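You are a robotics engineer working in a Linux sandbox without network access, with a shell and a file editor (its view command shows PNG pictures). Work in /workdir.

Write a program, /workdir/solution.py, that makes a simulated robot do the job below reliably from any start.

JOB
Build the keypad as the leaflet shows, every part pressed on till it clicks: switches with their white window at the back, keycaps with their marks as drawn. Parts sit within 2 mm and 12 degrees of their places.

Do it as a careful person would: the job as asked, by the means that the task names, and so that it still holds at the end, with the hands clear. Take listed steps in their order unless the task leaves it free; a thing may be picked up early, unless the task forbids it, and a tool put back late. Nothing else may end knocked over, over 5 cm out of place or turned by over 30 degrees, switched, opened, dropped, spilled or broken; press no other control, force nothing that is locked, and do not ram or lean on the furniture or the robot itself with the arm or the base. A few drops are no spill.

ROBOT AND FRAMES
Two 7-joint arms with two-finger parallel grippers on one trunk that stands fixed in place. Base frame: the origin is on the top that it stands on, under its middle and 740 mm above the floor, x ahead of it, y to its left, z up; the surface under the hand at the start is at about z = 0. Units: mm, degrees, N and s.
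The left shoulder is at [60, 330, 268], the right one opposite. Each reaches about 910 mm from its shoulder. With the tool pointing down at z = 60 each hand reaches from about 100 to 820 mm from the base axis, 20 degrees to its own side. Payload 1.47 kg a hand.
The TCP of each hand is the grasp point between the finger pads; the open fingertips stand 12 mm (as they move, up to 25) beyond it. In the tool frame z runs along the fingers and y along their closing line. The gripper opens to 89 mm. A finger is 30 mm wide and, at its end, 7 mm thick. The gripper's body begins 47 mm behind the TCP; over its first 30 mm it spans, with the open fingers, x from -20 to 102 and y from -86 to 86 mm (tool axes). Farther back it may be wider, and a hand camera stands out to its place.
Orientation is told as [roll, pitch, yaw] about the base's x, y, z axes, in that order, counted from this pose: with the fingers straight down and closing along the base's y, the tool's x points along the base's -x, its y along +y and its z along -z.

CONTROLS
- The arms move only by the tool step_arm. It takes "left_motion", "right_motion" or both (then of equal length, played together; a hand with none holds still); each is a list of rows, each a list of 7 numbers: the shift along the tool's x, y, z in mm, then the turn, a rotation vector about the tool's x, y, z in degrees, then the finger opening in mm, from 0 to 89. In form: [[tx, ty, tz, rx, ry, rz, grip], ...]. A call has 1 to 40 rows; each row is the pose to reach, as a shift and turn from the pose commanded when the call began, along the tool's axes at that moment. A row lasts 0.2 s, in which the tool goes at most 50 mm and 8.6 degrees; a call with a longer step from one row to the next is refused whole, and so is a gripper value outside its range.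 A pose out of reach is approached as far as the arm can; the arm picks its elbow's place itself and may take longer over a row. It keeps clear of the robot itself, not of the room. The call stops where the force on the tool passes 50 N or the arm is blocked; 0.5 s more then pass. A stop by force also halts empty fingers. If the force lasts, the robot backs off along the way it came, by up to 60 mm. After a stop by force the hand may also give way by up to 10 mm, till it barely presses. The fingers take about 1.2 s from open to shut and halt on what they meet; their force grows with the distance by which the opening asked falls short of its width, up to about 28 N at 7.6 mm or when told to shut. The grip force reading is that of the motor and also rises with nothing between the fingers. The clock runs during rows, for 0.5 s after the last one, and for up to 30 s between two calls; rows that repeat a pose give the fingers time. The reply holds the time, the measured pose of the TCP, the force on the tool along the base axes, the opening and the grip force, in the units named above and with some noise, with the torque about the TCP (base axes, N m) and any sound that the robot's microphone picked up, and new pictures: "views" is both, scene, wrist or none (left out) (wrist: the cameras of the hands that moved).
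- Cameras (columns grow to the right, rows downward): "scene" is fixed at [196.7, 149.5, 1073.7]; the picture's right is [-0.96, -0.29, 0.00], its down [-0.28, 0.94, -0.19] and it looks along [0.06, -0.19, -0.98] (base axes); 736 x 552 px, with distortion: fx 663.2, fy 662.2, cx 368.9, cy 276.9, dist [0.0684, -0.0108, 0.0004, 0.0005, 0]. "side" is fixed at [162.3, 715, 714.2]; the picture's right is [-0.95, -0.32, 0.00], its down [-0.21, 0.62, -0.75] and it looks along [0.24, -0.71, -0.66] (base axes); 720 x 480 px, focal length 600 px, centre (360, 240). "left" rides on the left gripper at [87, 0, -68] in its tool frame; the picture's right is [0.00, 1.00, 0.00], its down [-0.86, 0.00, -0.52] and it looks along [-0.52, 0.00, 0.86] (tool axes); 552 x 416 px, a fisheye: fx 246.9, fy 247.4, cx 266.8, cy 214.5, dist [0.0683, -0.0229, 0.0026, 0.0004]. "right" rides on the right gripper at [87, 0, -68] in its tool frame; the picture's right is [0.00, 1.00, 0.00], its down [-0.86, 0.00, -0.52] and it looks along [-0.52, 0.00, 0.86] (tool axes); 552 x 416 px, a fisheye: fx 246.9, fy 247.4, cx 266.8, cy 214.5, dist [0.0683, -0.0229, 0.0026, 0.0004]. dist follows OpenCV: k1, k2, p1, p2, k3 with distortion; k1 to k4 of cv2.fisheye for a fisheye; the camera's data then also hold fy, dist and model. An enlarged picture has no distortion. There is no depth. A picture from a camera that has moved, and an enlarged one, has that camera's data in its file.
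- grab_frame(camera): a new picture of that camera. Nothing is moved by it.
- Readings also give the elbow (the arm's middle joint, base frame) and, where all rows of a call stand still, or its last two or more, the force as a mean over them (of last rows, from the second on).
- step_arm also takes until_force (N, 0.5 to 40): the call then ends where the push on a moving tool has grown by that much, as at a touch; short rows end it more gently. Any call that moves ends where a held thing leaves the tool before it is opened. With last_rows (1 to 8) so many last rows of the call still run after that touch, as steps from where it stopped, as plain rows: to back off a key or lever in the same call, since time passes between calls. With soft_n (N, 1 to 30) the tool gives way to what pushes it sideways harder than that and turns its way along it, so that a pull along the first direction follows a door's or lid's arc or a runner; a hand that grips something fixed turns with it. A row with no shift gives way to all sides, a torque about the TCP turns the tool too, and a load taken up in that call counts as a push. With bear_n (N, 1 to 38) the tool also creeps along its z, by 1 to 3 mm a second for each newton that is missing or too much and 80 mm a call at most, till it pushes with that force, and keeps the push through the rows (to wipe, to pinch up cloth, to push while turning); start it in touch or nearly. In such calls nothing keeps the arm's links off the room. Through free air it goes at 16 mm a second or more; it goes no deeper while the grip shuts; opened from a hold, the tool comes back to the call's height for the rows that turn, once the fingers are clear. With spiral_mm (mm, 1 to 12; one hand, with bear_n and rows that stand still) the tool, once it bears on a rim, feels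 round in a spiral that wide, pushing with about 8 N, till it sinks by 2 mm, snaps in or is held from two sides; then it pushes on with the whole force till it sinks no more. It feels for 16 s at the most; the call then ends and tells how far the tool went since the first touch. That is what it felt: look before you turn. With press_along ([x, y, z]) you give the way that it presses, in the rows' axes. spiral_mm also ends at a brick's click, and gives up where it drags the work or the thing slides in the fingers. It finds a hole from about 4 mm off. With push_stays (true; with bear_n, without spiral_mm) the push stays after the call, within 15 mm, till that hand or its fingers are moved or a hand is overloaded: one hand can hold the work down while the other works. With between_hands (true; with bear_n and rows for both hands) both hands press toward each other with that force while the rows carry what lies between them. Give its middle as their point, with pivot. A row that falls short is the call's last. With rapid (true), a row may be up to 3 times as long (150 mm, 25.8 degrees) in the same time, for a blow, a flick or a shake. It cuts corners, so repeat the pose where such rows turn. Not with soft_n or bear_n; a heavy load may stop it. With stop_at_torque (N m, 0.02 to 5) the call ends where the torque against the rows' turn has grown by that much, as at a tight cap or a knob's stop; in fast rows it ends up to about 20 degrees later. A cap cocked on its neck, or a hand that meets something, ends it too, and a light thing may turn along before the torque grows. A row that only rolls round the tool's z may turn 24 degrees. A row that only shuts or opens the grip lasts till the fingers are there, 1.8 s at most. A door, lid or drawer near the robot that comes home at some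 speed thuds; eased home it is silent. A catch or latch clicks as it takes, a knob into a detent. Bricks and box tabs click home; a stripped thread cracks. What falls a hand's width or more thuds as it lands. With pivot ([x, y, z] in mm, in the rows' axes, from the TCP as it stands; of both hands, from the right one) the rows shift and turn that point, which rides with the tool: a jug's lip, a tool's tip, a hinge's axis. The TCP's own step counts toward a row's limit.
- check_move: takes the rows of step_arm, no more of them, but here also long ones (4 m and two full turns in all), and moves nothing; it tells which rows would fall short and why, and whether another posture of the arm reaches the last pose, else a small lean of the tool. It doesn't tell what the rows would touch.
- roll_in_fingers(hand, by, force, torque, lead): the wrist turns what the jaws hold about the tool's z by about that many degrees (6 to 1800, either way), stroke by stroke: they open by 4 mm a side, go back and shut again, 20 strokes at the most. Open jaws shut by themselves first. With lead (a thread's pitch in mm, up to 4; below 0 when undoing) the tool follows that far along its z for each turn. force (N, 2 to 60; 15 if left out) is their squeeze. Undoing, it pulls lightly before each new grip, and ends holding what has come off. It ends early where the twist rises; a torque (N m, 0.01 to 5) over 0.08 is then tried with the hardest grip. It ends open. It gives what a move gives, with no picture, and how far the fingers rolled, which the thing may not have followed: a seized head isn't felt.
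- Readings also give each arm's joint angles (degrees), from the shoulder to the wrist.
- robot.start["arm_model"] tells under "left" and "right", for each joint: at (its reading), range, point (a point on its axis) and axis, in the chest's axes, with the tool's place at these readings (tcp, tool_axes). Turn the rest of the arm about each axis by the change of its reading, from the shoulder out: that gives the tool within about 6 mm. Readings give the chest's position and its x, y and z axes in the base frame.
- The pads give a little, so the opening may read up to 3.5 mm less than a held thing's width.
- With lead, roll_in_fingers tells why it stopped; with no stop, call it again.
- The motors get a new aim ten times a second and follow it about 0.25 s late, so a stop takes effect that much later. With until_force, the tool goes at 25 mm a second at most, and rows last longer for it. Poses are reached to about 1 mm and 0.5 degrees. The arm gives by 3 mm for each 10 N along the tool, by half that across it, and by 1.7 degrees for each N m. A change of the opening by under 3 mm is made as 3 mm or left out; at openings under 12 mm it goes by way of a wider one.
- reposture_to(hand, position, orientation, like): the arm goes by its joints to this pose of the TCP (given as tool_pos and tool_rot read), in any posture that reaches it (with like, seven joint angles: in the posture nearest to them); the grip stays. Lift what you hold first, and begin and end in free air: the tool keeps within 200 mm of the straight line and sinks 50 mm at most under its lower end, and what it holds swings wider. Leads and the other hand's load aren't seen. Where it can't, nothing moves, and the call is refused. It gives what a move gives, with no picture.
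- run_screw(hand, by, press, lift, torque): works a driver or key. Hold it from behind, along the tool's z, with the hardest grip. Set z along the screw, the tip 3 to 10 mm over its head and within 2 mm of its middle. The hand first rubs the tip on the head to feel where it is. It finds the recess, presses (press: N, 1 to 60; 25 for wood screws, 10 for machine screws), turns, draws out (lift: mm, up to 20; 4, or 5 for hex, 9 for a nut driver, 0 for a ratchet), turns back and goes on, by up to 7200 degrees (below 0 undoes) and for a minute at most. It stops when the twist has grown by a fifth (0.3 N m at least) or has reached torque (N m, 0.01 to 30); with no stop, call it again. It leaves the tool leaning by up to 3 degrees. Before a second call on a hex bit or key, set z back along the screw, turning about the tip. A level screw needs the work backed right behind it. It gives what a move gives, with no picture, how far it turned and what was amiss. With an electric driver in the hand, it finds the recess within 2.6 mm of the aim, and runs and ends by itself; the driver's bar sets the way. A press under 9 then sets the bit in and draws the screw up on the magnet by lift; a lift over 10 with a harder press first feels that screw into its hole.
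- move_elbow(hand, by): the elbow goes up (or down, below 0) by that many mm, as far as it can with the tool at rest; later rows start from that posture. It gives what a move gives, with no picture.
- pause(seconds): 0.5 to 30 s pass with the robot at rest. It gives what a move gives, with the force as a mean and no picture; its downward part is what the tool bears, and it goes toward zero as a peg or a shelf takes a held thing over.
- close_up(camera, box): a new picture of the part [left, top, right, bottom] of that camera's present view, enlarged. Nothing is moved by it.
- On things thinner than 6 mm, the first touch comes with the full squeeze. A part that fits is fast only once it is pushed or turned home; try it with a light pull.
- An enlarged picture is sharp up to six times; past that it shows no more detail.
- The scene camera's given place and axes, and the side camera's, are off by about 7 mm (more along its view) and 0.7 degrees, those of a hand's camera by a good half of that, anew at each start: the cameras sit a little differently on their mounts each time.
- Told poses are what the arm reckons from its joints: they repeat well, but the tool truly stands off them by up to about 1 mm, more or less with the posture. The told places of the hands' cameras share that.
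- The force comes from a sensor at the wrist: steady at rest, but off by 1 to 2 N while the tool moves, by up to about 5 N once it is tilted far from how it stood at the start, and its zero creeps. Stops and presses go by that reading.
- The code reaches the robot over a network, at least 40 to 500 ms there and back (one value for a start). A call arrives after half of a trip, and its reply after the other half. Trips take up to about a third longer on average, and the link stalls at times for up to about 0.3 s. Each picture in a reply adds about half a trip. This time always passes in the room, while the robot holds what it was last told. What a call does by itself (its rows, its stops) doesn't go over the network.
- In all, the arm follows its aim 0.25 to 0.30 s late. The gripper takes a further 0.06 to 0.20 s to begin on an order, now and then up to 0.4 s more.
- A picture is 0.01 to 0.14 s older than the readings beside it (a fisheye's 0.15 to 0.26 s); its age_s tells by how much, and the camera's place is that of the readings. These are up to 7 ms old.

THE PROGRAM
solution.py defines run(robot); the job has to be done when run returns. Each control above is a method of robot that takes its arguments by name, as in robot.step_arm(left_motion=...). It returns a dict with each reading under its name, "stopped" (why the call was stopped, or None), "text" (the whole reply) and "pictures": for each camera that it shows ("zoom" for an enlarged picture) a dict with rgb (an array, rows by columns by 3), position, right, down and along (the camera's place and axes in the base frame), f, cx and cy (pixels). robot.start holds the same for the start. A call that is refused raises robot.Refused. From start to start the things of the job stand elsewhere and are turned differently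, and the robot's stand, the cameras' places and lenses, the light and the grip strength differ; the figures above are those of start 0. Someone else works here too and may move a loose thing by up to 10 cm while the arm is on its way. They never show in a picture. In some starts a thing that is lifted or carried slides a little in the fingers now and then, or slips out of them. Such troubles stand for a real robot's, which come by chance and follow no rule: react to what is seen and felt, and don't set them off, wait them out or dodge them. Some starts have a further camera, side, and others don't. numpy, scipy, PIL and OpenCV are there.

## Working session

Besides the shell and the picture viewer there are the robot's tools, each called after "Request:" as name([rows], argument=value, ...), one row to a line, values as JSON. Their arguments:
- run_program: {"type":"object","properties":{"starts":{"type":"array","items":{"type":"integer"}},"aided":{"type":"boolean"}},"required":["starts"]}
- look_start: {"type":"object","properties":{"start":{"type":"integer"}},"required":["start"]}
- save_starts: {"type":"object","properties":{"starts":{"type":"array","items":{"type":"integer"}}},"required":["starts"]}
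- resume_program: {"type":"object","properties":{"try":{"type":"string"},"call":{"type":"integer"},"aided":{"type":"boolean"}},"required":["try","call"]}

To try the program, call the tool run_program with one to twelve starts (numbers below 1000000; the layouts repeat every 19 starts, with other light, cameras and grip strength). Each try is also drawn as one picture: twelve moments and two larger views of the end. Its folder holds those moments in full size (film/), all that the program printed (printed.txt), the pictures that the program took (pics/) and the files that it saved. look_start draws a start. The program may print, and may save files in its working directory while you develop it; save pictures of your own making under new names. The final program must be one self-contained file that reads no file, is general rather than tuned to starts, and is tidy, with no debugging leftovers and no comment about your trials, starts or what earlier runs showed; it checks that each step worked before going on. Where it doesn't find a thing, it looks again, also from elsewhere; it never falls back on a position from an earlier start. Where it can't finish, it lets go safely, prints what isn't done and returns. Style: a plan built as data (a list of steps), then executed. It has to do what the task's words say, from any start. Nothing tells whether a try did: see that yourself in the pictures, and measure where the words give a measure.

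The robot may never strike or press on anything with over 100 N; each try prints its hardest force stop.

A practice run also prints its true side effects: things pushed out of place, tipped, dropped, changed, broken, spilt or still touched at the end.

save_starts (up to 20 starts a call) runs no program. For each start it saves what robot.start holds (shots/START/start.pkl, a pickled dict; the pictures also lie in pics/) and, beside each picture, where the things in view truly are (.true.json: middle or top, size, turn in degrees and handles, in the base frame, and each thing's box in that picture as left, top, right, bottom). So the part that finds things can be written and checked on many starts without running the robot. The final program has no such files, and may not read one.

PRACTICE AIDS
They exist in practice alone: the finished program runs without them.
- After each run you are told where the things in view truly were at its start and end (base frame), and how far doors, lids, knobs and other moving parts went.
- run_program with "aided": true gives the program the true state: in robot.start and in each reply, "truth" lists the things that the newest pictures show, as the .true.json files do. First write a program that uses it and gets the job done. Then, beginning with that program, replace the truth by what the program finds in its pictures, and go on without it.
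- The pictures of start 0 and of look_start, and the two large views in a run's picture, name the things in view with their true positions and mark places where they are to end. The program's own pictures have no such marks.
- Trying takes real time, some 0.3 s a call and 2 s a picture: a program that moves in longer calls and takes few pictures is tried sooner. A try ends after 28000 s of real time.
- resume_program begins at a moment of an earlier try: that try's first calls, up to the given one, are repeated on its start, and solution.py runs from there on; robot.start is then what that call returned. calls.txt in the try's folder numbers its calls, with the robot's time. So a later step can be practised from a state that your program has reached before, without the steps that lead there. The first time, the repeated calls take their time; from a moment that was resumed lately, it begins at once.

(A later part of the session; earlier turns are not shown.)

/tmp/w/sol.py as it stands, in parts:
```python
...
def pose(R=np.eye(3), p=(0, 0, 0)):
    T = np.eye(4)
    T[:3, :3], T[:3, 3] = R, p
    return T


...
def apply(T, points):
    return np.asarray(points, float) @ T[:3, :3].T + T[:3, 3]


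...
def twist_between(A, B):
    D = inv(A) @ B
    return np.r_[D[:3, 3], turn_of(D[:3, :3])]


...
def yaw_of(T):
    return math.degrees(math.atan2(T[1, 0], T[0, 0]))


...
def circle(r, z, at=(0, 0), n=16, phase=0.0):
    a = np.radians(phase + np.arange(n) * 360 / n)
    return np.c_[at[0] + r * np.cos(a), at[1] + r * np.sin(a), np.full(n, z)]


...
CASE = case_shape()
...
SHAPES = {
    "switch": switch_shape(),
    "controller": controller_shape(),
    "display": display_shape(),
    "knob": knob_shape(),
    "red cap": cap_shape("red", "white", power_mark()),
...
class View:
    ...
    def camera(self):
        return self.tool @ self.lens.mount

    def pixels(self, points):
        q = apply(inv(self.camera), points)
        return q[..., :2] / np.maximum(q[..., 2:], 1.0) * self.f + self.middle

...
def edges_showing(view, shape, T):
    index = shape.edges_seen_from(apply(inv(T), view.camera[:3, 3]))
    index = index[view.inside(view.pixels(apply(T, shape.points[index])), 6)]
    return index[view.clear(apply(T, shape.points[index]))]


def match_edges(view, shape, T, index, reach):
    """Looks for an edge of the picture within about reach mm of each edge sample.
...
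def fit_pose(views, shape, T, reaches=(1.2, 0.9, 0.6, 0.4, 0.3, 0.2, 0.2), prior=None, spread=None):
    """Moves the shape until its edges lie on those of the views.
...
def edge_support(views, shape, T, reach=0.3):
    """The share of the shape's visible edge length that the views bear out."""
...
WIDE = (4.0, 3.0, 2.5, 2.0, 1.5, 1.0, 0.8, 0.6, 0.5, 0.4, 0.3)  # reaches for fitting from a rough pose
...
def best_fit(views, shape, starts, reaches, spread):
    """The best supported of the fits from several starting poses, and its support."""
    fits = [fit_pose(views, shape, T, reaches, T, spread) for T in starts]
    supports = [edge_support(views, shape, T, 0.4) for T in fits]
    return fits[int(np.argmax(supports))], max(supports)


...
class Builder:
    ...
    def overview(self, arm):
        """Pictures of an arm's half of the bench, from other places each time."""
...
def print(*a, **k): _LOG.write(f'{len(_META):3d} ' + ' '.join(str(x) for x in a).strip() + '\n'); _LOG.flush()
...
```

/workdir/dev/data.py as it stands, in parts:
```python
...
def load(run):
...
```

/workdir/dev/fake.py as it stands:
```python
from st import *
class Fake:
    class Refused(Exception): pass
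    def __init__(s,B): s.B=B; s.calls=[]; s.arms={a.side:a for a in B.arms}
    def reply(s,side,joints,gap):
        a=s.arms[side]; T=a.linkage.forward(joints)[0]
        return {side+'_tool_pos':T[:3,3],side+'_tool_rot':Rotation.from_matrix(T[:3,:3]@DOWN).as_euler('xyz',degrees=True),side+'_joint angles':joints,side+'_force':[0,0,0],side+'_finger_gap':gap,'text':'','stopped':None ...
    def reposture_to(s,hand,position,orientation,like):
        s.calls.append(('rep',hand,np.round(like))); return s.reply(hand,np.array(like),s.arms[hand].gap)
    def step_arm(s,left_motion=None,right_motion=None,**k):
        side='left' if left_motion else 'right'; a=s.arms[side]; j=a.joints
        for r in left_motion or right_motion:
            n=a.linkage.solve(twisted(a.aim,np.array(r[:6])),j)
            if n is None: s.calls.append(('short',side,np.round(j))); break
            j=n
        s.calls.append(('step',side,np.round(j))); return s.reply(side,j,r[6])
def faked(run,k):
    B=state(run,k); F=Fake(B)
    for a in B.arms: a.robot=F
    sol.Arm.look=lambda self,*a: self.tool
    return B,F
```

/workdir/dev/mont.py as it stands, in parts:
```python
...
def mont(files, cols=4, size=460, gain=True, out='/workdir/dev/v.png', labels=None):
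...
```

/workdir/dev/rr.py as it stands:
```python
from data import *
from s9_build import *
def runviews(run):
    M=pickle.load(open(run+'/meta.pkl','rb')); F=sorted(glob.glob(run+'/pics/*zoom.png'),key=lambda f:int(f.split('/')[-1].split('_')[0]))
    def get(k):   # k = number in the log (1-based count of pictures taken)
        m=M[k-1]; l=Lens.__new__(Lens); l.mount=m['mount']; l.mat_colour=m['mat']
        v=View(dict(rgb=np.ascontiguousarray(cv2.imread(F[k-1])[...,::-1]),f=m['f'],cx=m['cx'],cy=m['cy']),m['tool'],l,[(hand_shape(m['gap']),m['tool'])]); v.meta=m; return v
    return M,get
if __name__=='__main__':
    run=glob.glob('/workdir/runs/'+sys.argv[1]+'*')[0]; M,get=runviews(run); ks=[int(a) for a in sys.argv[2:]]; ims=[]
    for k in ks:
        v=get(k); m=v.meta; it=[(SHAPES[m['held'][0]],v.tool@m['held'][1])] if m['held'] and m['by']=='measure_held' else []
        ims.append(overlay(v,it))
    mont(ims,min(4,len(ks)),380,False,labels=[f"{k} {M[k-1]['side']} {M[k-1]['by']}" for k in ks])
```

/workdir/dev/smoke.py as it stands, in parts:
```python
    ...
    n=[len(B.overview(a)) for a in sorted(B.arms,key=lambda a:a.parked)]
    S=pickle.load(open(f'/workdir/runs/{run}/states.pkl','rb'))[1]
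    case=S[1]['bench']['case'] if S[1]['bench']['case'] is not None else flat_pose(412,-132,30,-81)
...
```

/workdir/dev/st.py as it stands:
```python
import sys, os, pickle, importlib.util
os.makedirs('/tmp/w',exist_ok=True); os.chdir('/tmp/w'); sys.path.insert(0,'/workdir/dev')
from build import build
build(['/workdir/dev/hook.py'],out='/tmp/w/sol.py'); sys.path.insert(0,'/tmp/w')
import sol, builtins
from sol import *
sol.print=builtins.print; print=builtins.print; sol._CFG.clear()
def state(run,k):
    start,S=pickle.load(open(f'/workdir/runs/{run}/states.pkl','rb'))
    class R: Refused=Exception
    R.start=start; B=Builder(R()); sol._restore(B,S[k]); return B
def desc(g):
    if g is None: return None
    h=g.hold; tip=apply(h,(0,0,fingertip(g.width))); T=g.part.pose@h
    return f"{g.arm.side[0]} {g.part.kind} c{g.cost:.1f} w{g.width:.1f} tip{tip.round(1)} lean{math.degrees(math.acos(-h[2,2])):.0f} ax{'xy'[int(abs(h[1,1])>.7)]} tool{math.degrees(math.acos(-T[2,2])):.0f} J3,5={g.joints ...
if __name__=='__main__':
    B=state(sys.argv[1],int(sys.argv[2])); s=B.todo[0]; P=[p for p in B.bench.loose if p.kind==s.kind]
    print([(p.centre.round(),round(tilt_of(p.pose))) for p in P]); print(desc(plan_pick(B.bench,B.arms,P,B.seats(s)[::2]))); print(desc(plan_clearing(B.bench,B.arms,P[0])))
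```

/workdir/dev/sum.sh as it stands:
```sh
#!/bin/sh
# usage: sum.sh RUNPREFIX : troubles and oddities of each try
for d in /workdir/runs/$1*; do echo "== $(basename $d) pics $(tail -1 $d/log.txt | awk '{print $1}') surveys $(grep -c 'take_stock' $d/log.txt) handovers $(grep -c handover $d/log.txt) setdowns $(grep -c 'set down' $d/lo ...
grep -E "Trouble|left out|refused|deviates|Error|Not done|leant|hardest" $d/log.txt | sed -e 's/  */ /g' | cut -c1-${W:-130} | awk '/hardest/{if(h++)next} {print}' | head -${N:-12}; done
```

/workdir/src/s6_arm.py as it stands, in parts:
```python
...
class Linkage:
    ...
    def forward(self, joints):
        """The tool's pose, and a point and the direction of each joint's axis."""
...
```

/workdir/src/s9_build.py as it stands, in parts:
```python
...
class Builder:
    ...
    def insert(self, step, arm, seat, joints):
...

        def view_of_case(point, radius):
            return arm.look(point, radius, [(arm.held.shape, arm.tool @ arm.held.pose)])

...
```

```bash
cd /workdir; N=20 dev/sum.sh 031
```

```text
== 031_start13 pics 355 surveys 5 handovers 1 setdowns 0 pecks 20 combs 3 pushes 1 cal 3/0.15 3/0.08 
153 Trouble: the case isn't where it was.
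180 A view is left out: the blue cap slipped out of the right hand.
199 Trouble: the case isn't where it was.
232 Trouble: the case isn't where it was.
259 Trouble: the case isn't where it was.
269 A view is left out: the blue cap slipped out of the right hand.
== 031_start14 pics 268 surveys 5 handovers 1 setdowns 1 pecks 21 combs 0 pushes 0 cal 4/0.15 4/0.2 
118 Trouble: the display slipped out of the right hand.
133 Trouble: the display slipped out of the right hand.
161 Trouble: the controller isn't as it was.
176 Trouble: the controller slipped out of the left hand.
== 031_start15 pics 321 surveys 8 handovers 0 setdowns 17 pecks 2 combs 0 pushes 0 cal 4/0.09 4/0.1 
 88 Trouble: the switch slipped out of the left hand.
116 deviates right [ 44. -0. 5. 138. -0. 43. -41.] [ 77. 0. -27. 136. 0. 44. -40.] [ 45. 0. 6. 136. -0. 44. -39.]
125 Trouble: the switch can't be got into the right grip.
143 Trouble: the switch slipped out of the right hand.
183 Trouble: the switch can't be got into the right grip.
220 Trouble: the switch can't be got into the right grip.
244 Trouble: the switch slipped out of the right hand.
296 Trouble: the switch can't be got into the right grip.
321 Trouble: the switch slipped out of the right hand.
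321 Not done: the switch at -13, 2 mm from the case's middle.
321 Not done: the switch at -51, -41 mm from the case's middle.
321 Not done: the switch at -32, -41 mm from the case's middle.
321 Not done: the switch at -13, -41 mm from the case's middle.
321 Not done: the display at -32, 44 mm from the case's middle.
321 Not done: the controller at 40, 30 mm from the case's middle.
321 Not done: the red cap at -51, 2 mm from the case's middle.
321 Not done: the white cap at -32, 2 mm from the case's middle.
321 Not done: the blue cap at -13, 2 mm from the case's middle.
321 Not done: the yellow cap at -51, -41 mm from the case's middle.
321 Not done: the grey cap at -32, -41 mm from the case's middle.
== 031_start18 pics 367 surveys 8 handovers 4 setdowns 4 pecks 20 combs 1 pushes 0 cal 4/0.19 4/0.17 
134 Trouble: the display isn't as it was.
149 Trouble: the display isn't as it was.
164 Trouble: the display isn't as it was.
198 Trouble: the red cap slipped out of the left hand.
241 Trouble: the red cap slipped out of the right hand.
301 Trouble: the green cap slipped out of the left hand.
310 REPLY right 1857 ['the right forearm leant on something, up to 50 N', 'hardest press of base, trunk or arm so far: 48 N', 'sto
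310 A view is left out: the right arm was stopped on its way: stopped (right hand): the arm was blocked; the commanded pose is now
320 Trouble: the green cap slipped out of the left hand.
== 031_start6 pics 288 surveys 4 handovers 2 setdowns 4 pecks 22 combs 0 pushes 2 cal 4/0.23 4/0.14 
159 Trouble: the controller isn't home.
174 Trouble: the fingers didn't shut on the controller as they should.
231 Trouble: the yellow cap slipped out of the left hand.
== 031_start9 pics 385 surveys 6 handovers 3 setdowns 5 pecks 48 combs 0 pushes 0 cal 4/0.18 4/0.14 
 71 Trouble: the switch slipped out of the left hand.
100 REPLY left 526 ['stops so far: 1, the hardest at 54 N', 'stopped in row 2 (left hand): the force on the tool passed its limit 
108 Trouble: the switch doesn't go in.
203 Trouble: no switch is seen.
222 refused right [ 9. 15. 8. 120. 30. 65. -136.] [ 10. 24. 0. 129. 76. 96. 116.]
308 Trouble: the grey cap slipped out of the left hand.
334 Trouble: the grey cap slipped out of the left hand.
```

```bash
cd /workdir; sed -n '1283,1312p' runs/031_start18/calls.txt | cut -c1-260; head -3 runs/031_start18/calls.txt | cut -c1-200; cat runs/031_start18/printed.txt | tail -20 | cut -c1-400; ls runs/031_start18 | head -20
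```

```text
1283 1819.2 s step_arm
1284 1819.3 s close_up
1285 1821.8 s reposture_to
1286 1822.9 s step_arm
1287 1824.7 s reposture_to
1288 1825.7 s step_arm
1289 1825.8 s close_up
1290 1827.5 s reposture_to
1291 1828.5 s step_arm
1292 1828.6 s close_up
1293 1830.0 s reposture_to
1294 1831.0 s step_arm
1295 1831.1 s close_up
1296 1832.5 s reposture_to
1297 1833.5 s step_arm
1298 1833.6 s close_up
1299 1835.9 s reposture_to
1300 1837.7 s step_arm
1301 1837.7 s close_up
1302 1839.5 s reposture_to
1303 1840.5 s step_arm
1304 1840.5 s close_up
1305 1842.7 s reposture_to
1306 1845.1 s reposture_to
1307 1846.7 s step_arm
1308 1846.8 s close_up
1309 1848.4 s reposture_to
1310 1849.4 s step_arm
1311 1849.5 s close_up
1312 1851.3 s reposture_to
1 3.6 s reposture_to
2 5.8 s reposture_to
3 6.8 s step_arm
134 Trouble: the display isn't as it was.
149 Trouble: the display isn't as it was.
164 Trouble: the display isn't as it was.
198 Trouble: the red cap slipped out of the left hand.
367 The keypad is built.
calls.txt
film
film.png
log.txt
meta.pkl
pics
printed.txt
solution.py
states.pkl
```

```bash
cd /workdir; sed -n '1312,1326p' runs/031_start18/calls.txt | cut -c1-200; cd dev; cat > t_x.py <<'E'
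from fake import *
import pickle
M=pickle.load(open('/workdir/runs/031_start18/meta.pkl','rb'))
for k in range(300,314): m=M[k]; print(k+1,m['side'],m['by'],m['tool'][:3,3].round(),m['point'].round(), round(yaw_of(m['tool'])))
B,F=faked('031_start18',44)
for a in B.arms: print(a.side,a.joints,a.parked)
for arm in sorted(B.arms,key=lambda a:a.parked):
    F.calls.append(('--',arm.side,0)); B.overview(arm)
for c in F.calls:
    if c[0]=='rep' or c[0]=='--': print(c, '' if c[0]=='--' else F.arms[c[1]].linkage.forward(c[2])[0][:3,3].round())
E
python t_x.py
```

```text
1312 1851.3 s reposture_to
1313 1852.3 s step_arm
1314 1852.4 s close_up
1315 1854.3 s reposture_to
1316 1856.7 s reposture_to
1317 1867.0 s reposture_to
1318 1868.5 s reposture_to
1319 1869.5 s step_arm
1320 1869.6 s close_up
1321 1871.4 s reposture_to
1322 1872.4 s step_arm
1323 1872.5 s close_up
1324 1874.4 s reposture_to
1325 1875.4 s step_arm
1326 1875.5 s close_up
301 left measure_held [ 161. -130.  115.] [ 166. -125.   92.] 45
302 left look_from [410. 300. 254.] [394. 429.   8.] 22
303 left look_from [260. 280. 254.] [244. 409.   8.] 22
304 left look_from [240. 210. 253.] [224. 229.   8.] 22
305 left look_from [370. 210. 253.] [414. 229.   8.] 22
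306 left look_from [370.  19. 254.] [414.  39.   8.] 22
307 left look_from [239.  56. 253.] [224.  39.   8.] -23
308 right look_from [ 260. -242.  239.] [ 244. -351.    8.] 0
309 right look_from [ 370. -262.  239.] [ 414. -321.    8.] 0
310 right look_from [ 430. -142.  239.] [ 414. -141.    8.] 0
311 right look_from [272. -33. 114.] [243.  20.  13.] 35
312 right look_from [229.  33. 115.] [243.  20.  13.] 80
313 right look_from [194. -54. 114.] [243.  20.  13.] 125
314 right take [265. -28. 113.] [243.  20.  13.] -137
left [ 18.7   5.4  43.8 137.6 -13.4  46.9  95.5] False
right [  0.2 -20.1  -0.2  95.2   0.  104.8   0.2] True
('--', 'left', 0) 
('rep', 'left', array([ 12., -42.,   1., 157., -22.,  44.,  48.])) [410. 296. 251.]
('rep', 'left', array([ 44., -81.,  -0., 168., -26.,  81.,  68.])) [261. 277. 259.]
('rep', 'left', array([ 66., -65.,  -1., 162., -29.,  83.,  92.])) [240. 208. 255.]
('rep', 'left', array([ 36., -42.,  -1., 155., -30.,  55.,  72.])) [369. 209. 251.]
('rep', 'left', array([ 61., -11.,  -4., 129., -33.,  62.,  96.])) [374.  28. 251.]
('rep', 'left', array([ 64., -47.,   3., 159., -22.,  50.,  56.])) [239.  59. 250.]
('--', 'right', 0) 
('rep', 'left', array([  0., -20.,   0.,  95.,   0., 105.,   0.])) [396. 330. 478.]
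('rep', 'right', array([  9., -94.,  24., 174.,  19.,  72.,  12.])) [ 259. -242.  238.]
('rep', 'right', array([  2., -56.,  15., 167.,   9.,  41.,   8.])) [ 370. -262.  236.]
('rep', 'right', array([ 28., -26.,   3., 149., -23.,  35.,  48.])) [ 432. -145.  238.]
('rep', 'right', array([ 25., -15.,   0., 115.,   0.,  80.,   6.])) [ 424. -160.  335.]
('rep', 'right', array([  9., -84.,  21., 172.,  37.,  68., -36.])) [ 255. -170.  240.]
```

```bash
cd /workdir; W=200 dev/lg 031_start13 'case|Trouble|step|calib|left out|room|comb' 120 275 | head -70; cd dev; python rr.py 031_start13 147 148 152 153 198 199 232 259
```

```text
120 case 2 [0.13 -0.31 -0.21 0.04 -0.05 0.08] 29.37 0.74
122 case 1 [-0.36 -0.15 -0.21 -0.03 0.08 -0.05] 29.16 0.77
122 ==== step controller (40.0, 30.0, 11.0)
126 case 1 [0.36 0.49 0.66 -0.03 -0.08 -0.33] 29.82 0.71
128 case 2 [-0.02 -0.03 -0.08 -0. -0.03 -0.] 29.74 0.72
131 case 1 [0.22 0.19 0.05 0.01 0.02 0.13] 29.79 0.72
133 case 1 [-0.15 0.28 -0.31 0.01 0.01 -0.18] 29.48 0.8
133 ==== step red cap (-51.05, 2.0, 7.0)
137 case 1 [0.09 -0.44 0.11 -0.07 0.05 0.19] 29.59 0.85
139 case 2 [-0.01 0.03 -0.02 -0.08 0.01 -0.] 29.58 0.85
141 case 1 [-0.13 0.17 -0. -0.04 0.01 0.02] 29.58 0.88
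141 ==== step white cap (-32.0, 2.0, 7.0)
145 case 1 [0.21 0.18 0.4 0.03 0.02 -0.11] 29.98 0.73
147 case 2 [0.02 -0.06 -0.13 0. -0.05 0.03] 29.85 0.66
149 case 1 [-0.06 -0.11 -0.36 -0. 0.05 -0.06] 29.49 0.76
149 ==== step blue cap (-12.95, 2.0, 7.0)
153 case 1 [1.86 -0.29 -0.31 -0.01 0.08 0.23] 29.18 0.44
153 Trouble: the case isn't where it was.
163 room -631.5 555.0 532.5 3 [((0.94), 252.0, -338.0), ((0.93), 464.0, -357.0), ((0.92), 452.0, 57.0), ((0.88), 482.0, -369.0), ((0.77), 398.0, -195.0), ((0.76), 207.0, -242.0), ((0.61), 452.0, -171.
180 A view is left out: the blue cap slipped out of the right hand.
192 comb [434.9 -465.9 0.] [((0.63), 'blue cap', array([438., -468., 5.])), ((0.53), 'blue cap', array([436., -469., 6.])), ((0.51), 'blue cap', array([440., -467., 6.])), ((0.29), 'blue cap', array([
195 ==== step blue cap (-12.95, 2.0, 7.0)
199 case 1 [1.42 0.61 0.28 -0. -0.05 0.17] 29.37 0.48
199 Trouble: the case isn't where it was.
209 room -634.5 555.0 531.0 3 [((0.94), 252.0, -338.0), ((0.92), 450.0, 56.0), ((0.84), 502.0, -357.0), ((0.77), 398.0, -195.0), ((0.76), 207.0, -243.0), ((0.68), 472.0, -344.0), ((0.58), 474.0, -219.
230 ==== step blue cap (-12.95, 2.0, 7.0)
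232 case 1 [0.67 0.2 0.09 -0.01 0. -0.01] 29.11 0.41
232 Trouble: the case isn't where it was.
242 room -633.0 553.5 531.0 3 [((0.94), 252.0, -338.0), ((0.86), 510.0, -300.0), ((0.8), 452.0, 57.0), ((0.79), 398.0, -194.0), ((0.77), 207.0, -243.0), ((0.71), 501.0, -330.0), ((0.67), 489.0, -290.0
257 ==== step blue cap (-12.95, 2.0, 7.0)
259 case 1 [1.47 -0.34 0.37 -0. -0.01 0.34] 29.62 0.43
259 Trouble: the case isn't where it was.
269 room -633.0 555.0 532.5 3 [((0.95), 438.0, -381.0), ((0.94), 252.0, -338.0), ((0.91), 452.0, 57.0), ((0.84), 472.0, -393.0), ((0.78), 398.0, -195.0), ((0.76), 207.0, -243.0), ((0.63), 442.0, -195.
269 A view is left out: the blue cap slipped out of the right hand.
```

View /workdir/dev/v.png

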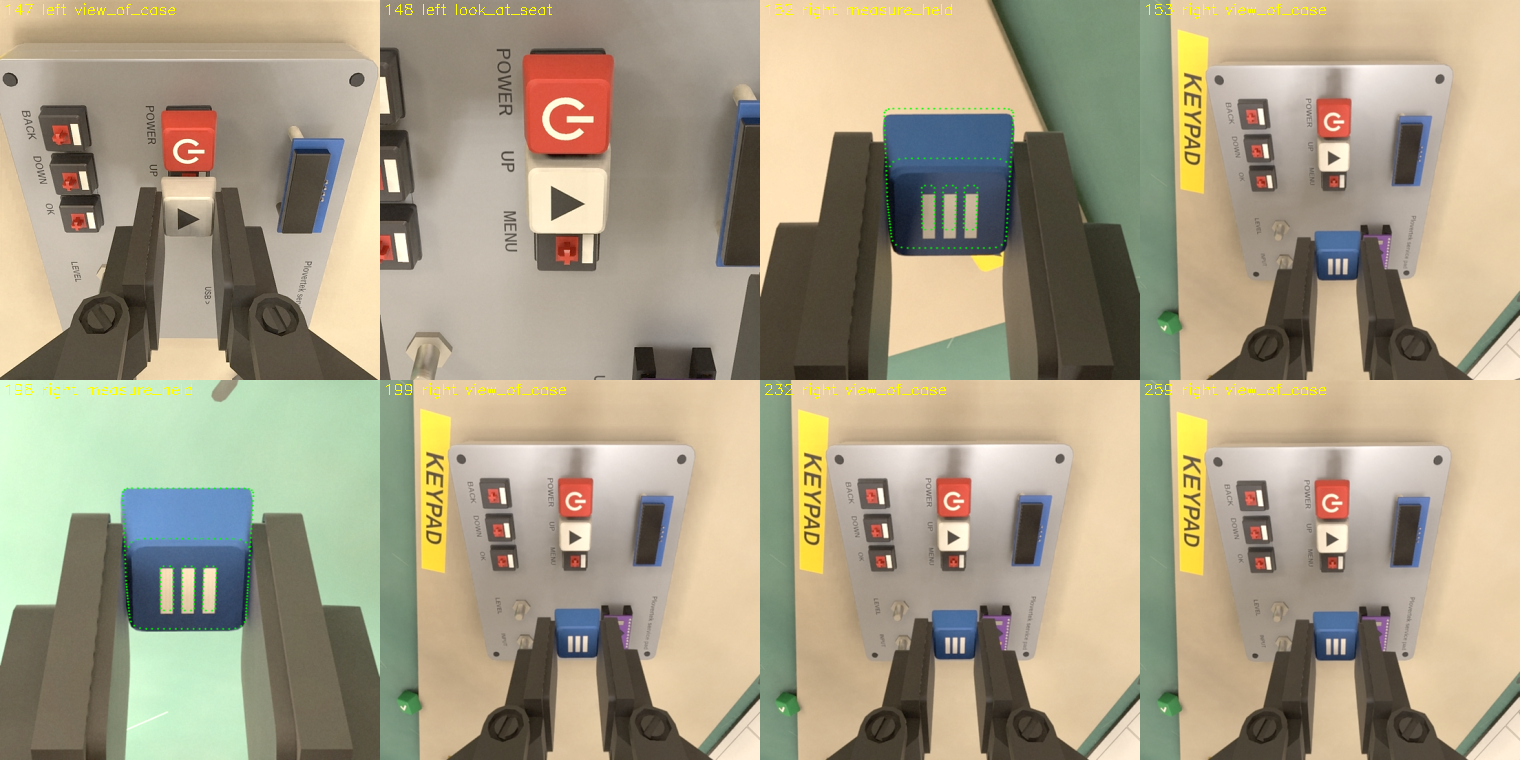

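```bash
cd /workdir/dev; cat > t_x.py <<'E'
from rr import *
run='/workdir/runs/031_start13'; M,get=runviews(run)
S=pickle.load(open(run+'/states.pkl','rb'))[1]
ims=[]
for k in 153,259,145:
    v=get(k); m=v.meta; st=[s for s in S if s['pic']<k][-1]
    case=m['case']; fitted=[(SHAPES[p['kind']],case@p['pose']) for p in st['bench']['fitted']]
    v.blockers+=[(SHAPES[m['held'][0]],v.tool@m['held'][1])]+fitted
    T=fit_pose([v],CASE,case,WIDE[1:]+(0.2,0.2),case,(9,9,2,.1,.1,3))
    print(k,twist_between(case,T),edge_support([v],CASE,T,.4),edge_support([v],CASE,T,.8), v.f/np.linalg.norm(v.camera[:3,3]-case[:3,3]))
    T2=fit_pose([v],CASE,T,WIDE[4:]); print('  free',twist_between(case,T2),edge_support([v],CASE,T2,.4))
    idx=edges_showing(v,CASE,T); _,s,off=match_edges(v,CASE,T,idx,.4); im=cv2.resize(v.rgb,None,fx=2,fy=2).copy(); px=v.pixels(apply(T,CASE.points[idx]))*2+.5
    for p,a in zip(px,s*np.exp(-.5*(off/.4)**2)): cv2.circle(im,tuple(np.int32(p)),1,(int(255*(1-a)),int(255*a),0),-1)
    ims.append(im); print(im.shape)
mont(ims[:2],2,800,False)
E
python t_x.py
```

```text
153 [ 1.86 -0.29 -0.31 -0.01  0.08  0.23] 0.4411452230053382 0.6035080109799148 2.2719808152816623
  free [ 1.91 -0.28  0.24  0.85  0.6   0.3 ] 0.46156476324142537
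(1104, 1104, 3)
259 [ 1.47 -0.34  0.37 -0.   -0.01  0.34] 0.43252801949234354 0.6113453555489925 2.2654599435863707
  free [ 1.89 -0.46  0.71  0.67  0.3   0.26] 0.450088481867289
(1104, 1104, 3)
145 [ 0.21  0.18  0.4   0.03  0.02 -0.11] 0.7251196639217502 0.7723821354123821 2.3499246084266434
  free [ 0.21  0.11  0.41  0.16  0.03 -0.11] 0.7272737271552047
(1104, 1104, 3)
```

View /workdir/dev/v.png

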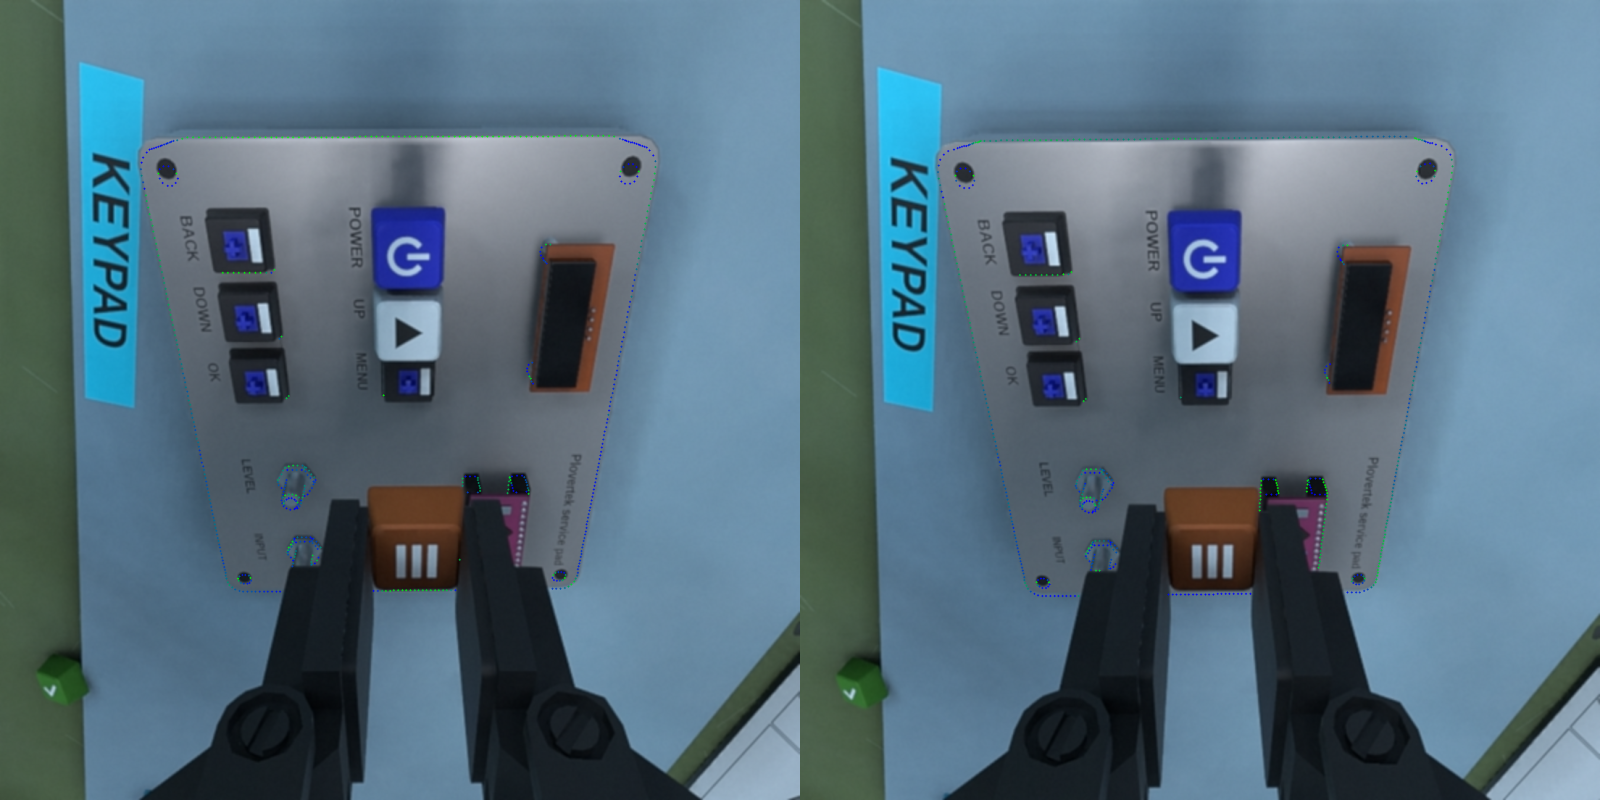

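```bash
cd /workdir/dev; cat > t_case.py <<'E'
from rr import *
import time
for run in sorted(glob.glob('/workdir/runs/031*')):
    M,get=runviews(run); S=pickle.load(open(run+'/states.pkl','rb'))[1]; R=[]; t0=time.time()
    for k in range(1,len(M)+1):
        m=M[k-1]
        if m['by']!='view_of_case' or m['radius']!=100: continue
        v=get(k); st=[s for s in S if s['pic']<k][-1]
        case=m['case']; v.blockers+=[(SHAPES[m['held'][0]],v.tool@m['held'][1])]+[(SHAPES[p['kind']],case@p['pose']) for p in st['bench']['fitted']]
        T=fit_pose([v],CASE,case,WIDE[1:]+(0.2,0.2),case,(9,9,2,.1,.1,3)); a=edge_support([v],CASE,T,.4)
        T2,b=best_fit([v],CASE,[case@pose(p=(x,y,0)) for x in(0,-2.5,2.5) for y in (0,-2.5,2.5)],WIDE[4:]+(.2,.2),(9,9,2,.1,.1,3))
        d=twist_between(T,T2); R.append((a,b))
        if np.abs(d[:3]).max()>.3 or a<.6: print('  ',k,m['side'],round(a,2),round(b,2),d.round(2),twist_between(case,T2).round(2))
    print(run[-12:],np.min(R,0),np.mean(R,0),len(R),(time.time()-t0)/len(R))
E
timeout 550 python t_case.py
```

```text
   153 right 0.44 0.6 [-2.12  0.27  1.04  0.03 -0.08  0.01] [-0.26 -0.03  0.73  0.03 -0.    0.24]
   199 right 0.48 0.61 [-1.89  0.05  0.46  0.02  0.05 -0.11] [-0.47  0.66  0.74  0.02 -0.01  0.06]
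   232 right 0.41 0.61 [-1.35  0.18  0.72  0.07 -0.07 -0.02] [-0.68  0.37  0.81  0.06 -0.07 -0.02]
   259 right 0.43 0.59 [-1.61  0.05  0.44  0.03  0.05 -0.19] [-0.13 -0.3   0.82  0.03  0.04  0.15]
/031_start13 [0.41 0.59] [0.7  0.73] 20 0.7956280708312988
   248 left 0.66 0.66 [ 0.43 -0.01  0.08 -0.01  0.01  0.02] [-0.15  0.03 -0.33 -0.   -0.04  0.03]
/031_start14 [0.66 0.66] [0.73 0.73] 16 0.7949322760105133
/031_start15 [0.7 0.7] [0.7 0.7] 3 0.6279284159342448
/031_start18 [0.6 0.6] [0.7 0.7] 17 0.7923370249131146
   252 right 0.6 0.6 [-0.01  0.01  0.02 -0.   -0.01 -0.01] [-2.17  0.35  0.    0.01 -0.03  0.16]
   276 left 0.61 0.68 [ 0.53 -0.06  0.28 -0.1   0.1   0.02] [ 0.28 -0.28 -0.01 -0.07  0.03  0.13]
s/031_start6 [0.6 0.6] [0.69 0.7 ] 17 0.8015760393703685
s/031_start9 [0.64 0.64] [0.74 0.74] 17 0.7822844140669879
```

```bash
cd /workdir; W=210 dev/lg 031_start9 '.' 66 110 | grep -v ' press ' | awk '/peck/{if(n++>9 && n%5)next} {print}' | head -70
```

```text
 68 inspect 3 [282. 214.5 23.] switch 0.77 0.07 [284.78 215.03 17.56] 0.2 0.01
 68 ==== step switch (-51.05, 2.0, 0.0)
 68 STATE 1 pick_one call 232 t [339.0]
 68 pick left switch [365.6 313.01 16.89] 0.47 3.46 14.38 [0. 0. 1.53] [0. 0. -1.]
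 70 refit 0.85 0.85 [0.43 -0.17 0.53 0.44 -0.31 -0.11]
 70 arrived [-0.06 0.23 -0.1 0.19 -0.17 -0.05] [0.3 -0.2 -0.2]
 70 shut [-0.06 0.23 -0.1 0.19 -0.17 -0.05] 14.1 14.38 [0.32 -0.15 -0.16]
 71 held 14.1 [-0.24 -0.07 0.21] [-0.05 0.18 -0.06] 0.8 [0.8, 0.79, 0.8]
 71 STATE 2 insert call 244 t [358.3]
 71 REPLY left 361 ['heard: thud', 'stopped (left hand): the held thing left the tool; the commanded pose is now the measured one']
 71 Trouble: the switch slipped out of the left hand.
 71 STATE 3 take_stock call 245 t [360.9]
 81 room -580.5 604.5 532.5 3 [((0.95), 312.0, 300.0), ((0.95), 267.0, -316.0), ((0.93), 376.0, -292.0), ((0.92), 472.0, 2.0), ((0.91), 498.0, -116.0), ((0.91), 488.0, -111.0), ((0.86), 354.0, -174.0), ((0.82),
 83 inspect 2 [360. 556.5 5.] None 0.0 0.0
 86 inspect 3 [331.5 -67.5 13.] grey cap 0.61 0.0 [327.42 -57.9 25.48] 157.44 -160.18
 86 ==== step switch (-51.05, 2.0, 0.0)
 86 STATE 4 pick_one call 294 t [438.7]
 86 pick left switch [319.64 116.15 16.96] 0.09 3.64 14.38 [0. 0. 1.53] [0. 0. -1.]
 88 refit 0.85 0.83 [-0.09 0.1 -0.36 0.05 -0.23 0.]
 88 arrived [0.52 0.18 -0.32 -0.09 -0.1 0.02] [0.6 0. -0.1]
 88 shut [-0.74 0.13 -0.42 -0.09 -0.1 0.02] 14.4 14.38 [0.05 -0.05 -0.12]
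 89 held 14.4 [-0.02 -0.02 -0.9] [0.12 0.64 -0.12] 0.78 [0.78, 0.78, 0.6]
 89 STATE 5 insert call 311 t [464.7]
 90 case 1 [-0.61 -0.34 1.02 0.16 0.09 0.] 29.53 0.76
 91 held 14.4 [0.09 -0.06 0.06] [-0. 0.64 -0.07] 0.8 [0.8, 0.8, 0.75]
 92 case 2 [0.04 0.04 -0.18 0.12 -0.04 -0.07] 29.36 0.78
 92 peck [0. 0.] [-0.38 0.06] [0.18 0.27 -0. 0.01 0.09 0.06] 3.62 [-2.16 -0.84 -2.77] 0
 92 REPLY left 480 ["stopped in row 4 (left hand): the force on the tool changed by as much as was asked; the commanded pose now lies on the row's line, as far along as the tool got"]
 92 pressed True 3.5 [0.74 -1.11 -3.54]
 92 height 0.01 [-0.44 -0.06] 1
 94 case 1 [0.24 0.16 0.41 0. 0.1 0.09] 29.77 0.79
 94 seated [0.16 0.06 0.25 -0.04 -0.39 -0.13] 0.82
 94 ==== step switch (-32.0, 2.0, 0.0)
 94 STATE 6 pick_one call 337 t [492.6]
 94 pick left switch [354.61 215.11 18.61] 0.41 4.7 14.3 [6. 0. 2.03] [0. 0. -1.]
 96 refit 0.77 0.7 [0.21 -0.01 0.37 -0.6 -1.34 0.07]
 96 arrived [0.19 -0.2 0.49 0.01 0.04 -0.11] [0. -0.1 -0.2]
 96 shut [-0.73 1. -0.49 0.11 0.04 -0.11] 14.1 14.3 [0.08 -0.84 0.2]
 97 held 14.1 [-0.17 -0.08 -0.02] [0.15 0.37 -0.28] 0.81 [0.81, 0.8, 0.76]
 97 STATE 7 insert call 355 t [515.5]
 98 case 1 [0.17 -0.16 -0.37 -0.01 -0.03 -0.03] 29.4 0.77
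 99 held 14.1 [0.01 0.07 -0.29] [-2.08 1.32 1.16] 0.79 [0.79, 0.79, 0.63]
100 case 2 [0.03 -0.09 0.16 0.1 0.04 -0.02] 29.56 0.71
100 REPLY left 526 ['stops so far: 1, the hardest at 54 N', 'stopped in row 2 (left hand): the force on the tool passed its limit at 54 N (the readings are from after the stop); the commanded pose is now the me
100 REPLY left 527 ['stops so far: 1, the hardest at 54 N']
100 REPLY left 528 ['stops so far: 1, the hardest at 54 N']
100 REPLY left 532 ['stops so far: 2, the hardest at 54 N', 'stopped in row 15 (left hand): the force on the tool passed its limit at 52 N (the readings are from after the stop); the commanded pose is now the m
100 peck [0. 0.] [-0.31 -4.03] [0.05 -3.6 0.1 1.45 -0.58 0.06] 12.79 [-2.68 -1.04 31.53] 0
100 REPLY left 532 ['stops so far: 2, the hardest at 54 N']
100 REPLY left 533 ['stops so far: 2, the hardest at 54 N']
100 REPLY left 534 ['stops so far: 2, the hardest at 54 N']
100 REPLY left 535 ['stops so far: 2, the hardest at 54 N']
100 REPLY left 536 ['stops so far: 2, the hardest at 54 N']
100 REPLY left 537 ['stops so far: 2, the hardest at 54 N']
100 REPLY left 538 ['stops so far: 2, the hardest at 54 N']
100 REPLY left 541 ['stops so far: 2, the hardest at 54 N']
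100 peck [0.55 0.] [0.59 -1.11] [0.6 -1.16 -0.06 0.75 -0.97 0.17] 8.63 [1.84 3.64 -13.1] 0
100 REPLY left 542 ['stops so far: 2, the hardest at 54 N']
100 REPLY left 542 ['stops so far: 2, the hardest at 54 N']
100 REPLY left 544 ['stops so far: 2, the hardest at 54 N']
100 REPLY left 544 ['stops so far: 2, the hardest at 54 N']
100 REPLY left 546 ['stops so far: 2, the hardest at 54 N']
100 REPLY left 546 ['stops so far: 2, the hardest at 54 N']
100 REPLY left 547 ['stops so far: 2, the hardest at 54 N']
100 REPLY left 550 ['stops so far: 2, the hardest at 54 N']
100 peck [0.28 0.48] [0.39 -0.86] [0.49 -0.88 -0.07 0.95 -1.07 0.18] 8.62 [1.91 3.84 -13.16] 0
100 REPLY left 551 ['stops so far: 2, the hardest at 54 N']
100 REPLY left 552 ['stops so far: 2, the hardest at 54 N']
100 REPLY left 553 ['stops so far: 2, the hardest at 54 N']
100 REPLY left 554 ['stops so far: 2, the hardest at 54 N']
```

```bash
cd /workdir; W=330 dev/lg 031_start9 'room|inspect|Trouble|pick |comb|step' 80 215 | head -60;  cd dev; python rr.py 031_start9 90 92 98 100 79 80 81 102
```

```text
 81 room -580.5 604.5 532.5 3 [((0.95), 312.0, 300.0), ((0.95), 267.0, -316.0), ((0.93), 376.0, -292.0), ((0.92), 472.0, 2.0), ((0.91), 498.0, -116.0), ((0.91), 488.0, -111.0), ((0.86), 354.0, -174.0), ((0.82), 375.0, -213.0), ((0.79), 340.0, -140.0), ((0.73), 320.0, 116.0), ((0.7), 234.0, 278.0), ((0.7), 225.0, -112.0), ((0.67)
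 83 inspect 2 [360. 556.5 5.] None 0.0 0.0
 86 inspect 3 [331.5 -67.5 13.] grey cap 0.61 0.0 [327.42 -57.9 25.48] 157.44 -160.18
 86 ==== step switch (-51.05, 2.0, 0.0)
 86 pick left switch [319.64 116.15 16.96] 0.09 3.64 14.38 [0. 0. 1.53] [0. 0. -1.]
 94 ==== step switch (-32.0, 2.0, 0.0)
 94 pick left switch [354.61 215.11 18.61] 0.41 4.7 14.3 [6. 0. 2.03] [0. 0. -1.]
108 Trouble: the switch doesn't go in.
118 room -583.5 604.5 532.5 3 [((0.95), 267.0, -316.0), ((0.95), 312.0, 300.0), ((0.93), 378.0, -292.0), ((0.91), 472.0, 0.0), ((0.91), 501.0, -117.0), ((0.9), 489.0, -111.0), ((0.88), 376.0, -213.0), ((0.84), 356.0, -176.0), ((0.79), 342.0, -141.0), ((0.73), 234.0, 278.0), ((0.7), 226.0, -112.0), ((0.7), 188.0, 160.0), ((0.67),
121 inspect 3 [517.5 285. 5.] grey cap 0.51 0.0 [542.82 281.76 7.6] 71.58 -89.76
124 inspect 3 [517.5 285. 5.] white cap 0.33 0.0 [525.21 274.25 20.14] 107.83 134.8
127 inspect 3 [483. 195. 13.] switch 0.37 0.0 [466.1 191.46 8.62] 41.63 -179.69
130 inspect 3 [483. 195. 13.] switch 0.36 0.0 [463.8 192.51 7.53] 5.33 -90.52
133 inspect 3 [351. 112.5 13.] None 0.0 0.0
136 inspect 3 [375. 264. 23.] white cap 0.48 0.01 [373.73 265.06 12.47] 79.05 -112.3
139 inspect 3 [375. 264. 23.] white cap 0.46 0.02 [372.68 261.81 11.54] 71.18 -119.37
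142 inspect 3 [391.5 268.5 13.] white cap 0.44 0.0 [366.79 267.76 12.88] 88.15 -90.96
145 inspect 3 [391.5 268.5 13.] white cap 0.47 0.0 [367.07 264.23 12.96] 79.56 89.64
148 inspect 3 [354. 195. 23.] white cap 0.42 0.0 [368.29 198.5 17.8] 179.76 0.06
151 inspect 3 [354. 195. 23.] white cap 0.43 0.0 [356.18 195.06 16.43] 122.79 -179.96
154 inspect 3 [408. 274.5 13.] switch 0.43 0.01 [429.16 279.29 8.81] 16.41 88.67
157 inspect 3 [408. 274.5 13.] switch 0.41 0.0 [428.68 279.16 8.98] 10.33 1.62
160 inspect 3 [366. 198. 23.] white cap 0.44 0.0 [364.99 198.52 20.62] 142.92 179.51
163 inspect 3 [366. 198. 23.] white cap 0.43 0.0 [368.96 198.99 20.94] 159.82 -0.33
166 inspect 3 [373.5 118.5 13.] None 0.0 0.0
169 inspect 3 [397.5 208.5 13.] None 0.0 0.0
172 inspect 3 [325.5 442.5 5.] None 0.0 0.0
175 inspect 3 [361.5 555. 5.] None 0.0 0.0
175 ==== step switch (-32.0, 2.0, 0.0)
179 inspect 3 [406.26 -110.17 16.73] None 0.0 0.0
179 pick right switch [233.73 278.03 17.02] 0.27 4.72 14.38 [4.5 0. 1.53] [0. 0. -1.]
187 ==== step switch (-12.95, 2.0, 0.0)
187 pick right switch [284.78 215.03 18.71] 0.2 5.35 14.3 [6. 0. 2.03] [0. 0. -1.]
195 ==== step switch (-51.05, -40.9, 0.0)
195 pick right switch [187.18 160.29 9.33] 0.08 5.45 14.38 [0. 0. 1.53] [0. 0. -1.]
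203 ==== step switch (-32.0, -40.9, 0.0)
203 Trouble: no switch is seen.
213 room -583.5 604.5 531.0 3 [((0.95), 312.0, 300.0), ((0.95), 267.0, -316.0), ((0.92), 376.0, -292.0), ((0.92), 472.0, 0.0), ((0.91), 501.0, -117.0), ((0.91), 489.0, -111.0), ((0.91), 376.0, -213.0), ((0.85), 356.0, -174.0), ((0.78), 342.0, -141.0), ((0.69), 226.0, -112.0), ((0.63), 264.0, -250.0), ((0.59), 423.0, 370.0), ((0.
```

View /workdir/dev/v.png

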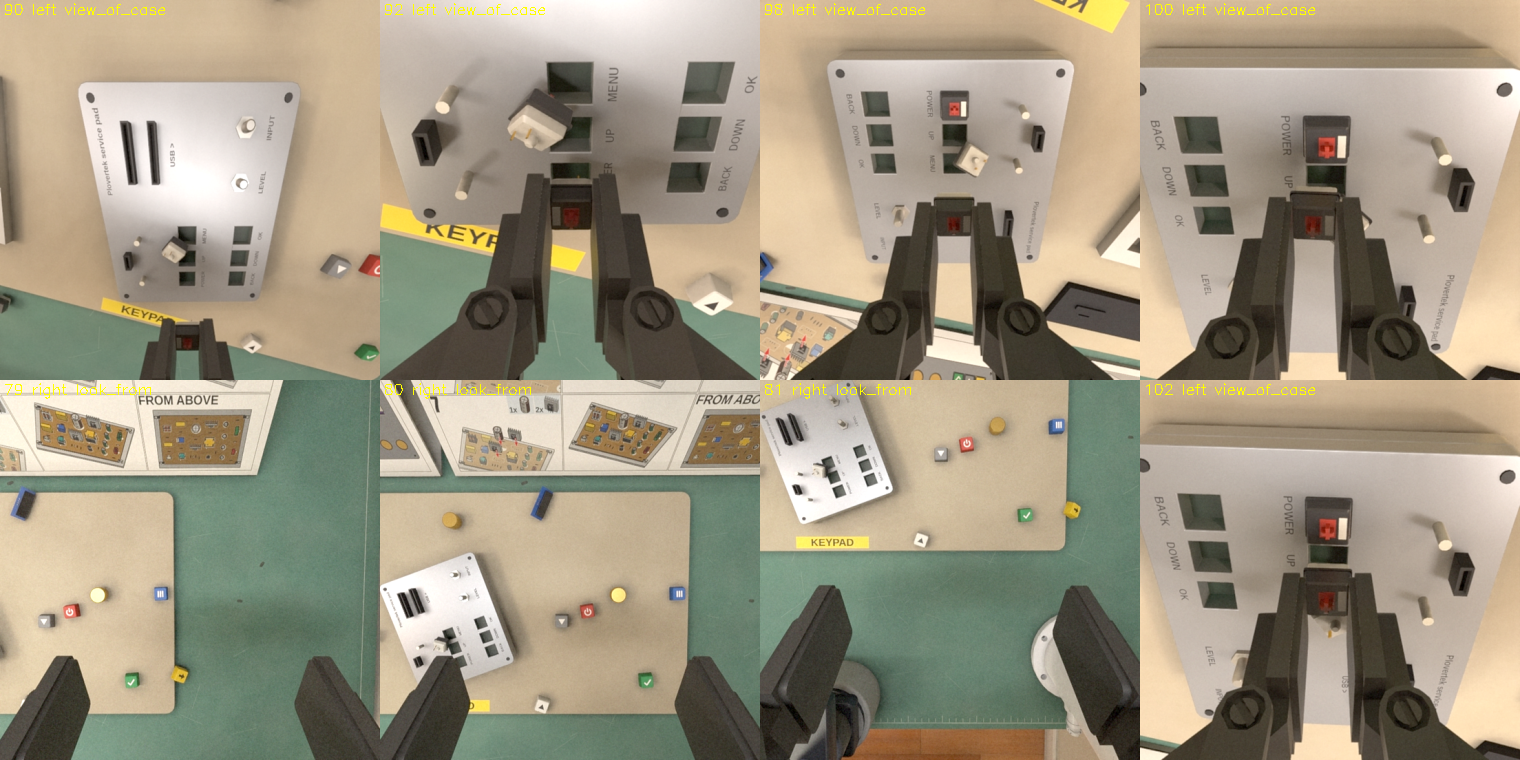

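```bash
cd /workdir/dev; cat > t_x.py <<'E'
from rr import *
run='/workdir/runs/031_start9'; M,get=runviews(run)
S=pickle.load(open(run+'/states.pkl','rb'))[1]
c=S[4]['bench']['case']; print(c[:3,3],yaw_of(c), apply(c,(-22,12,5)), S[4]['bench']['falls'])
for p in S[4]['bench']['loose']: print(p['kind'],p['pose'][:3,3].round(),round(p['merit'],2))
print(S[4]['bench']['lumps'])
E
python t_x.py; W=900 ./lg 031_start9 'room' 80 82;  python rr.py 031_start9 84 85 86 77
```

```text
[339.04   5.39  28.52] 19.94068077650268 [314.26   9.18  33.46] [array([335.1,  57. , 126. ])]
controller [313. 300.  15.] 0.82
switch [234. 278.  16.] 0.83
switch [187. 160.   8.] 0.84
switch [320. 116.  16.] 0.84
knob [470.   1.   8.] 0.81
display [ 494. -114.   12.] 0.88
white cap [ 226. -113.    8.] 0.73
grey cap [ 340. -139.    8.] 0.87
red cap [ 353. -173.    8.] 0.93
knob [ 375. -212.    8.] 0.85
green cap [ 259. -252.    8.] 0.92
blue cap [ 376. -292.    8.] 0.94
yellow cap [ 266. -315.    6.] 0.92
switch [355. 215.  17.] 0.84
switch [285. 215.  18.] 0.77
[]
 81 room -580.5 604.5 532.5 3 [((0.95), 312.0, 300.0), ((0.95), 267.0, -316.0), ((0.93), 376.0, -292.0), ((0.92), 472.0, 2.0), ((0.91), 498.0, -116.0), ((0.91), 488.0, -111.0), ((0.86), 354.0, -174.0), ((0.82), 375.0, -213.0), ((0.79), 340.0, -140.0), ((0.73), 320.0, 116.0), ((0.7), 234.0, 278.0), ((0.7), 225.0, -112.0), ((0.67), 188.0, 160.0), ((0.6), 262.0, -250.0), ((0.2), 354.0, 214.0), ((0.19), 360.0, 556.0), ((0.17), 284.0, 214.0), ((0.09), 332.0, -68.0)]
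```

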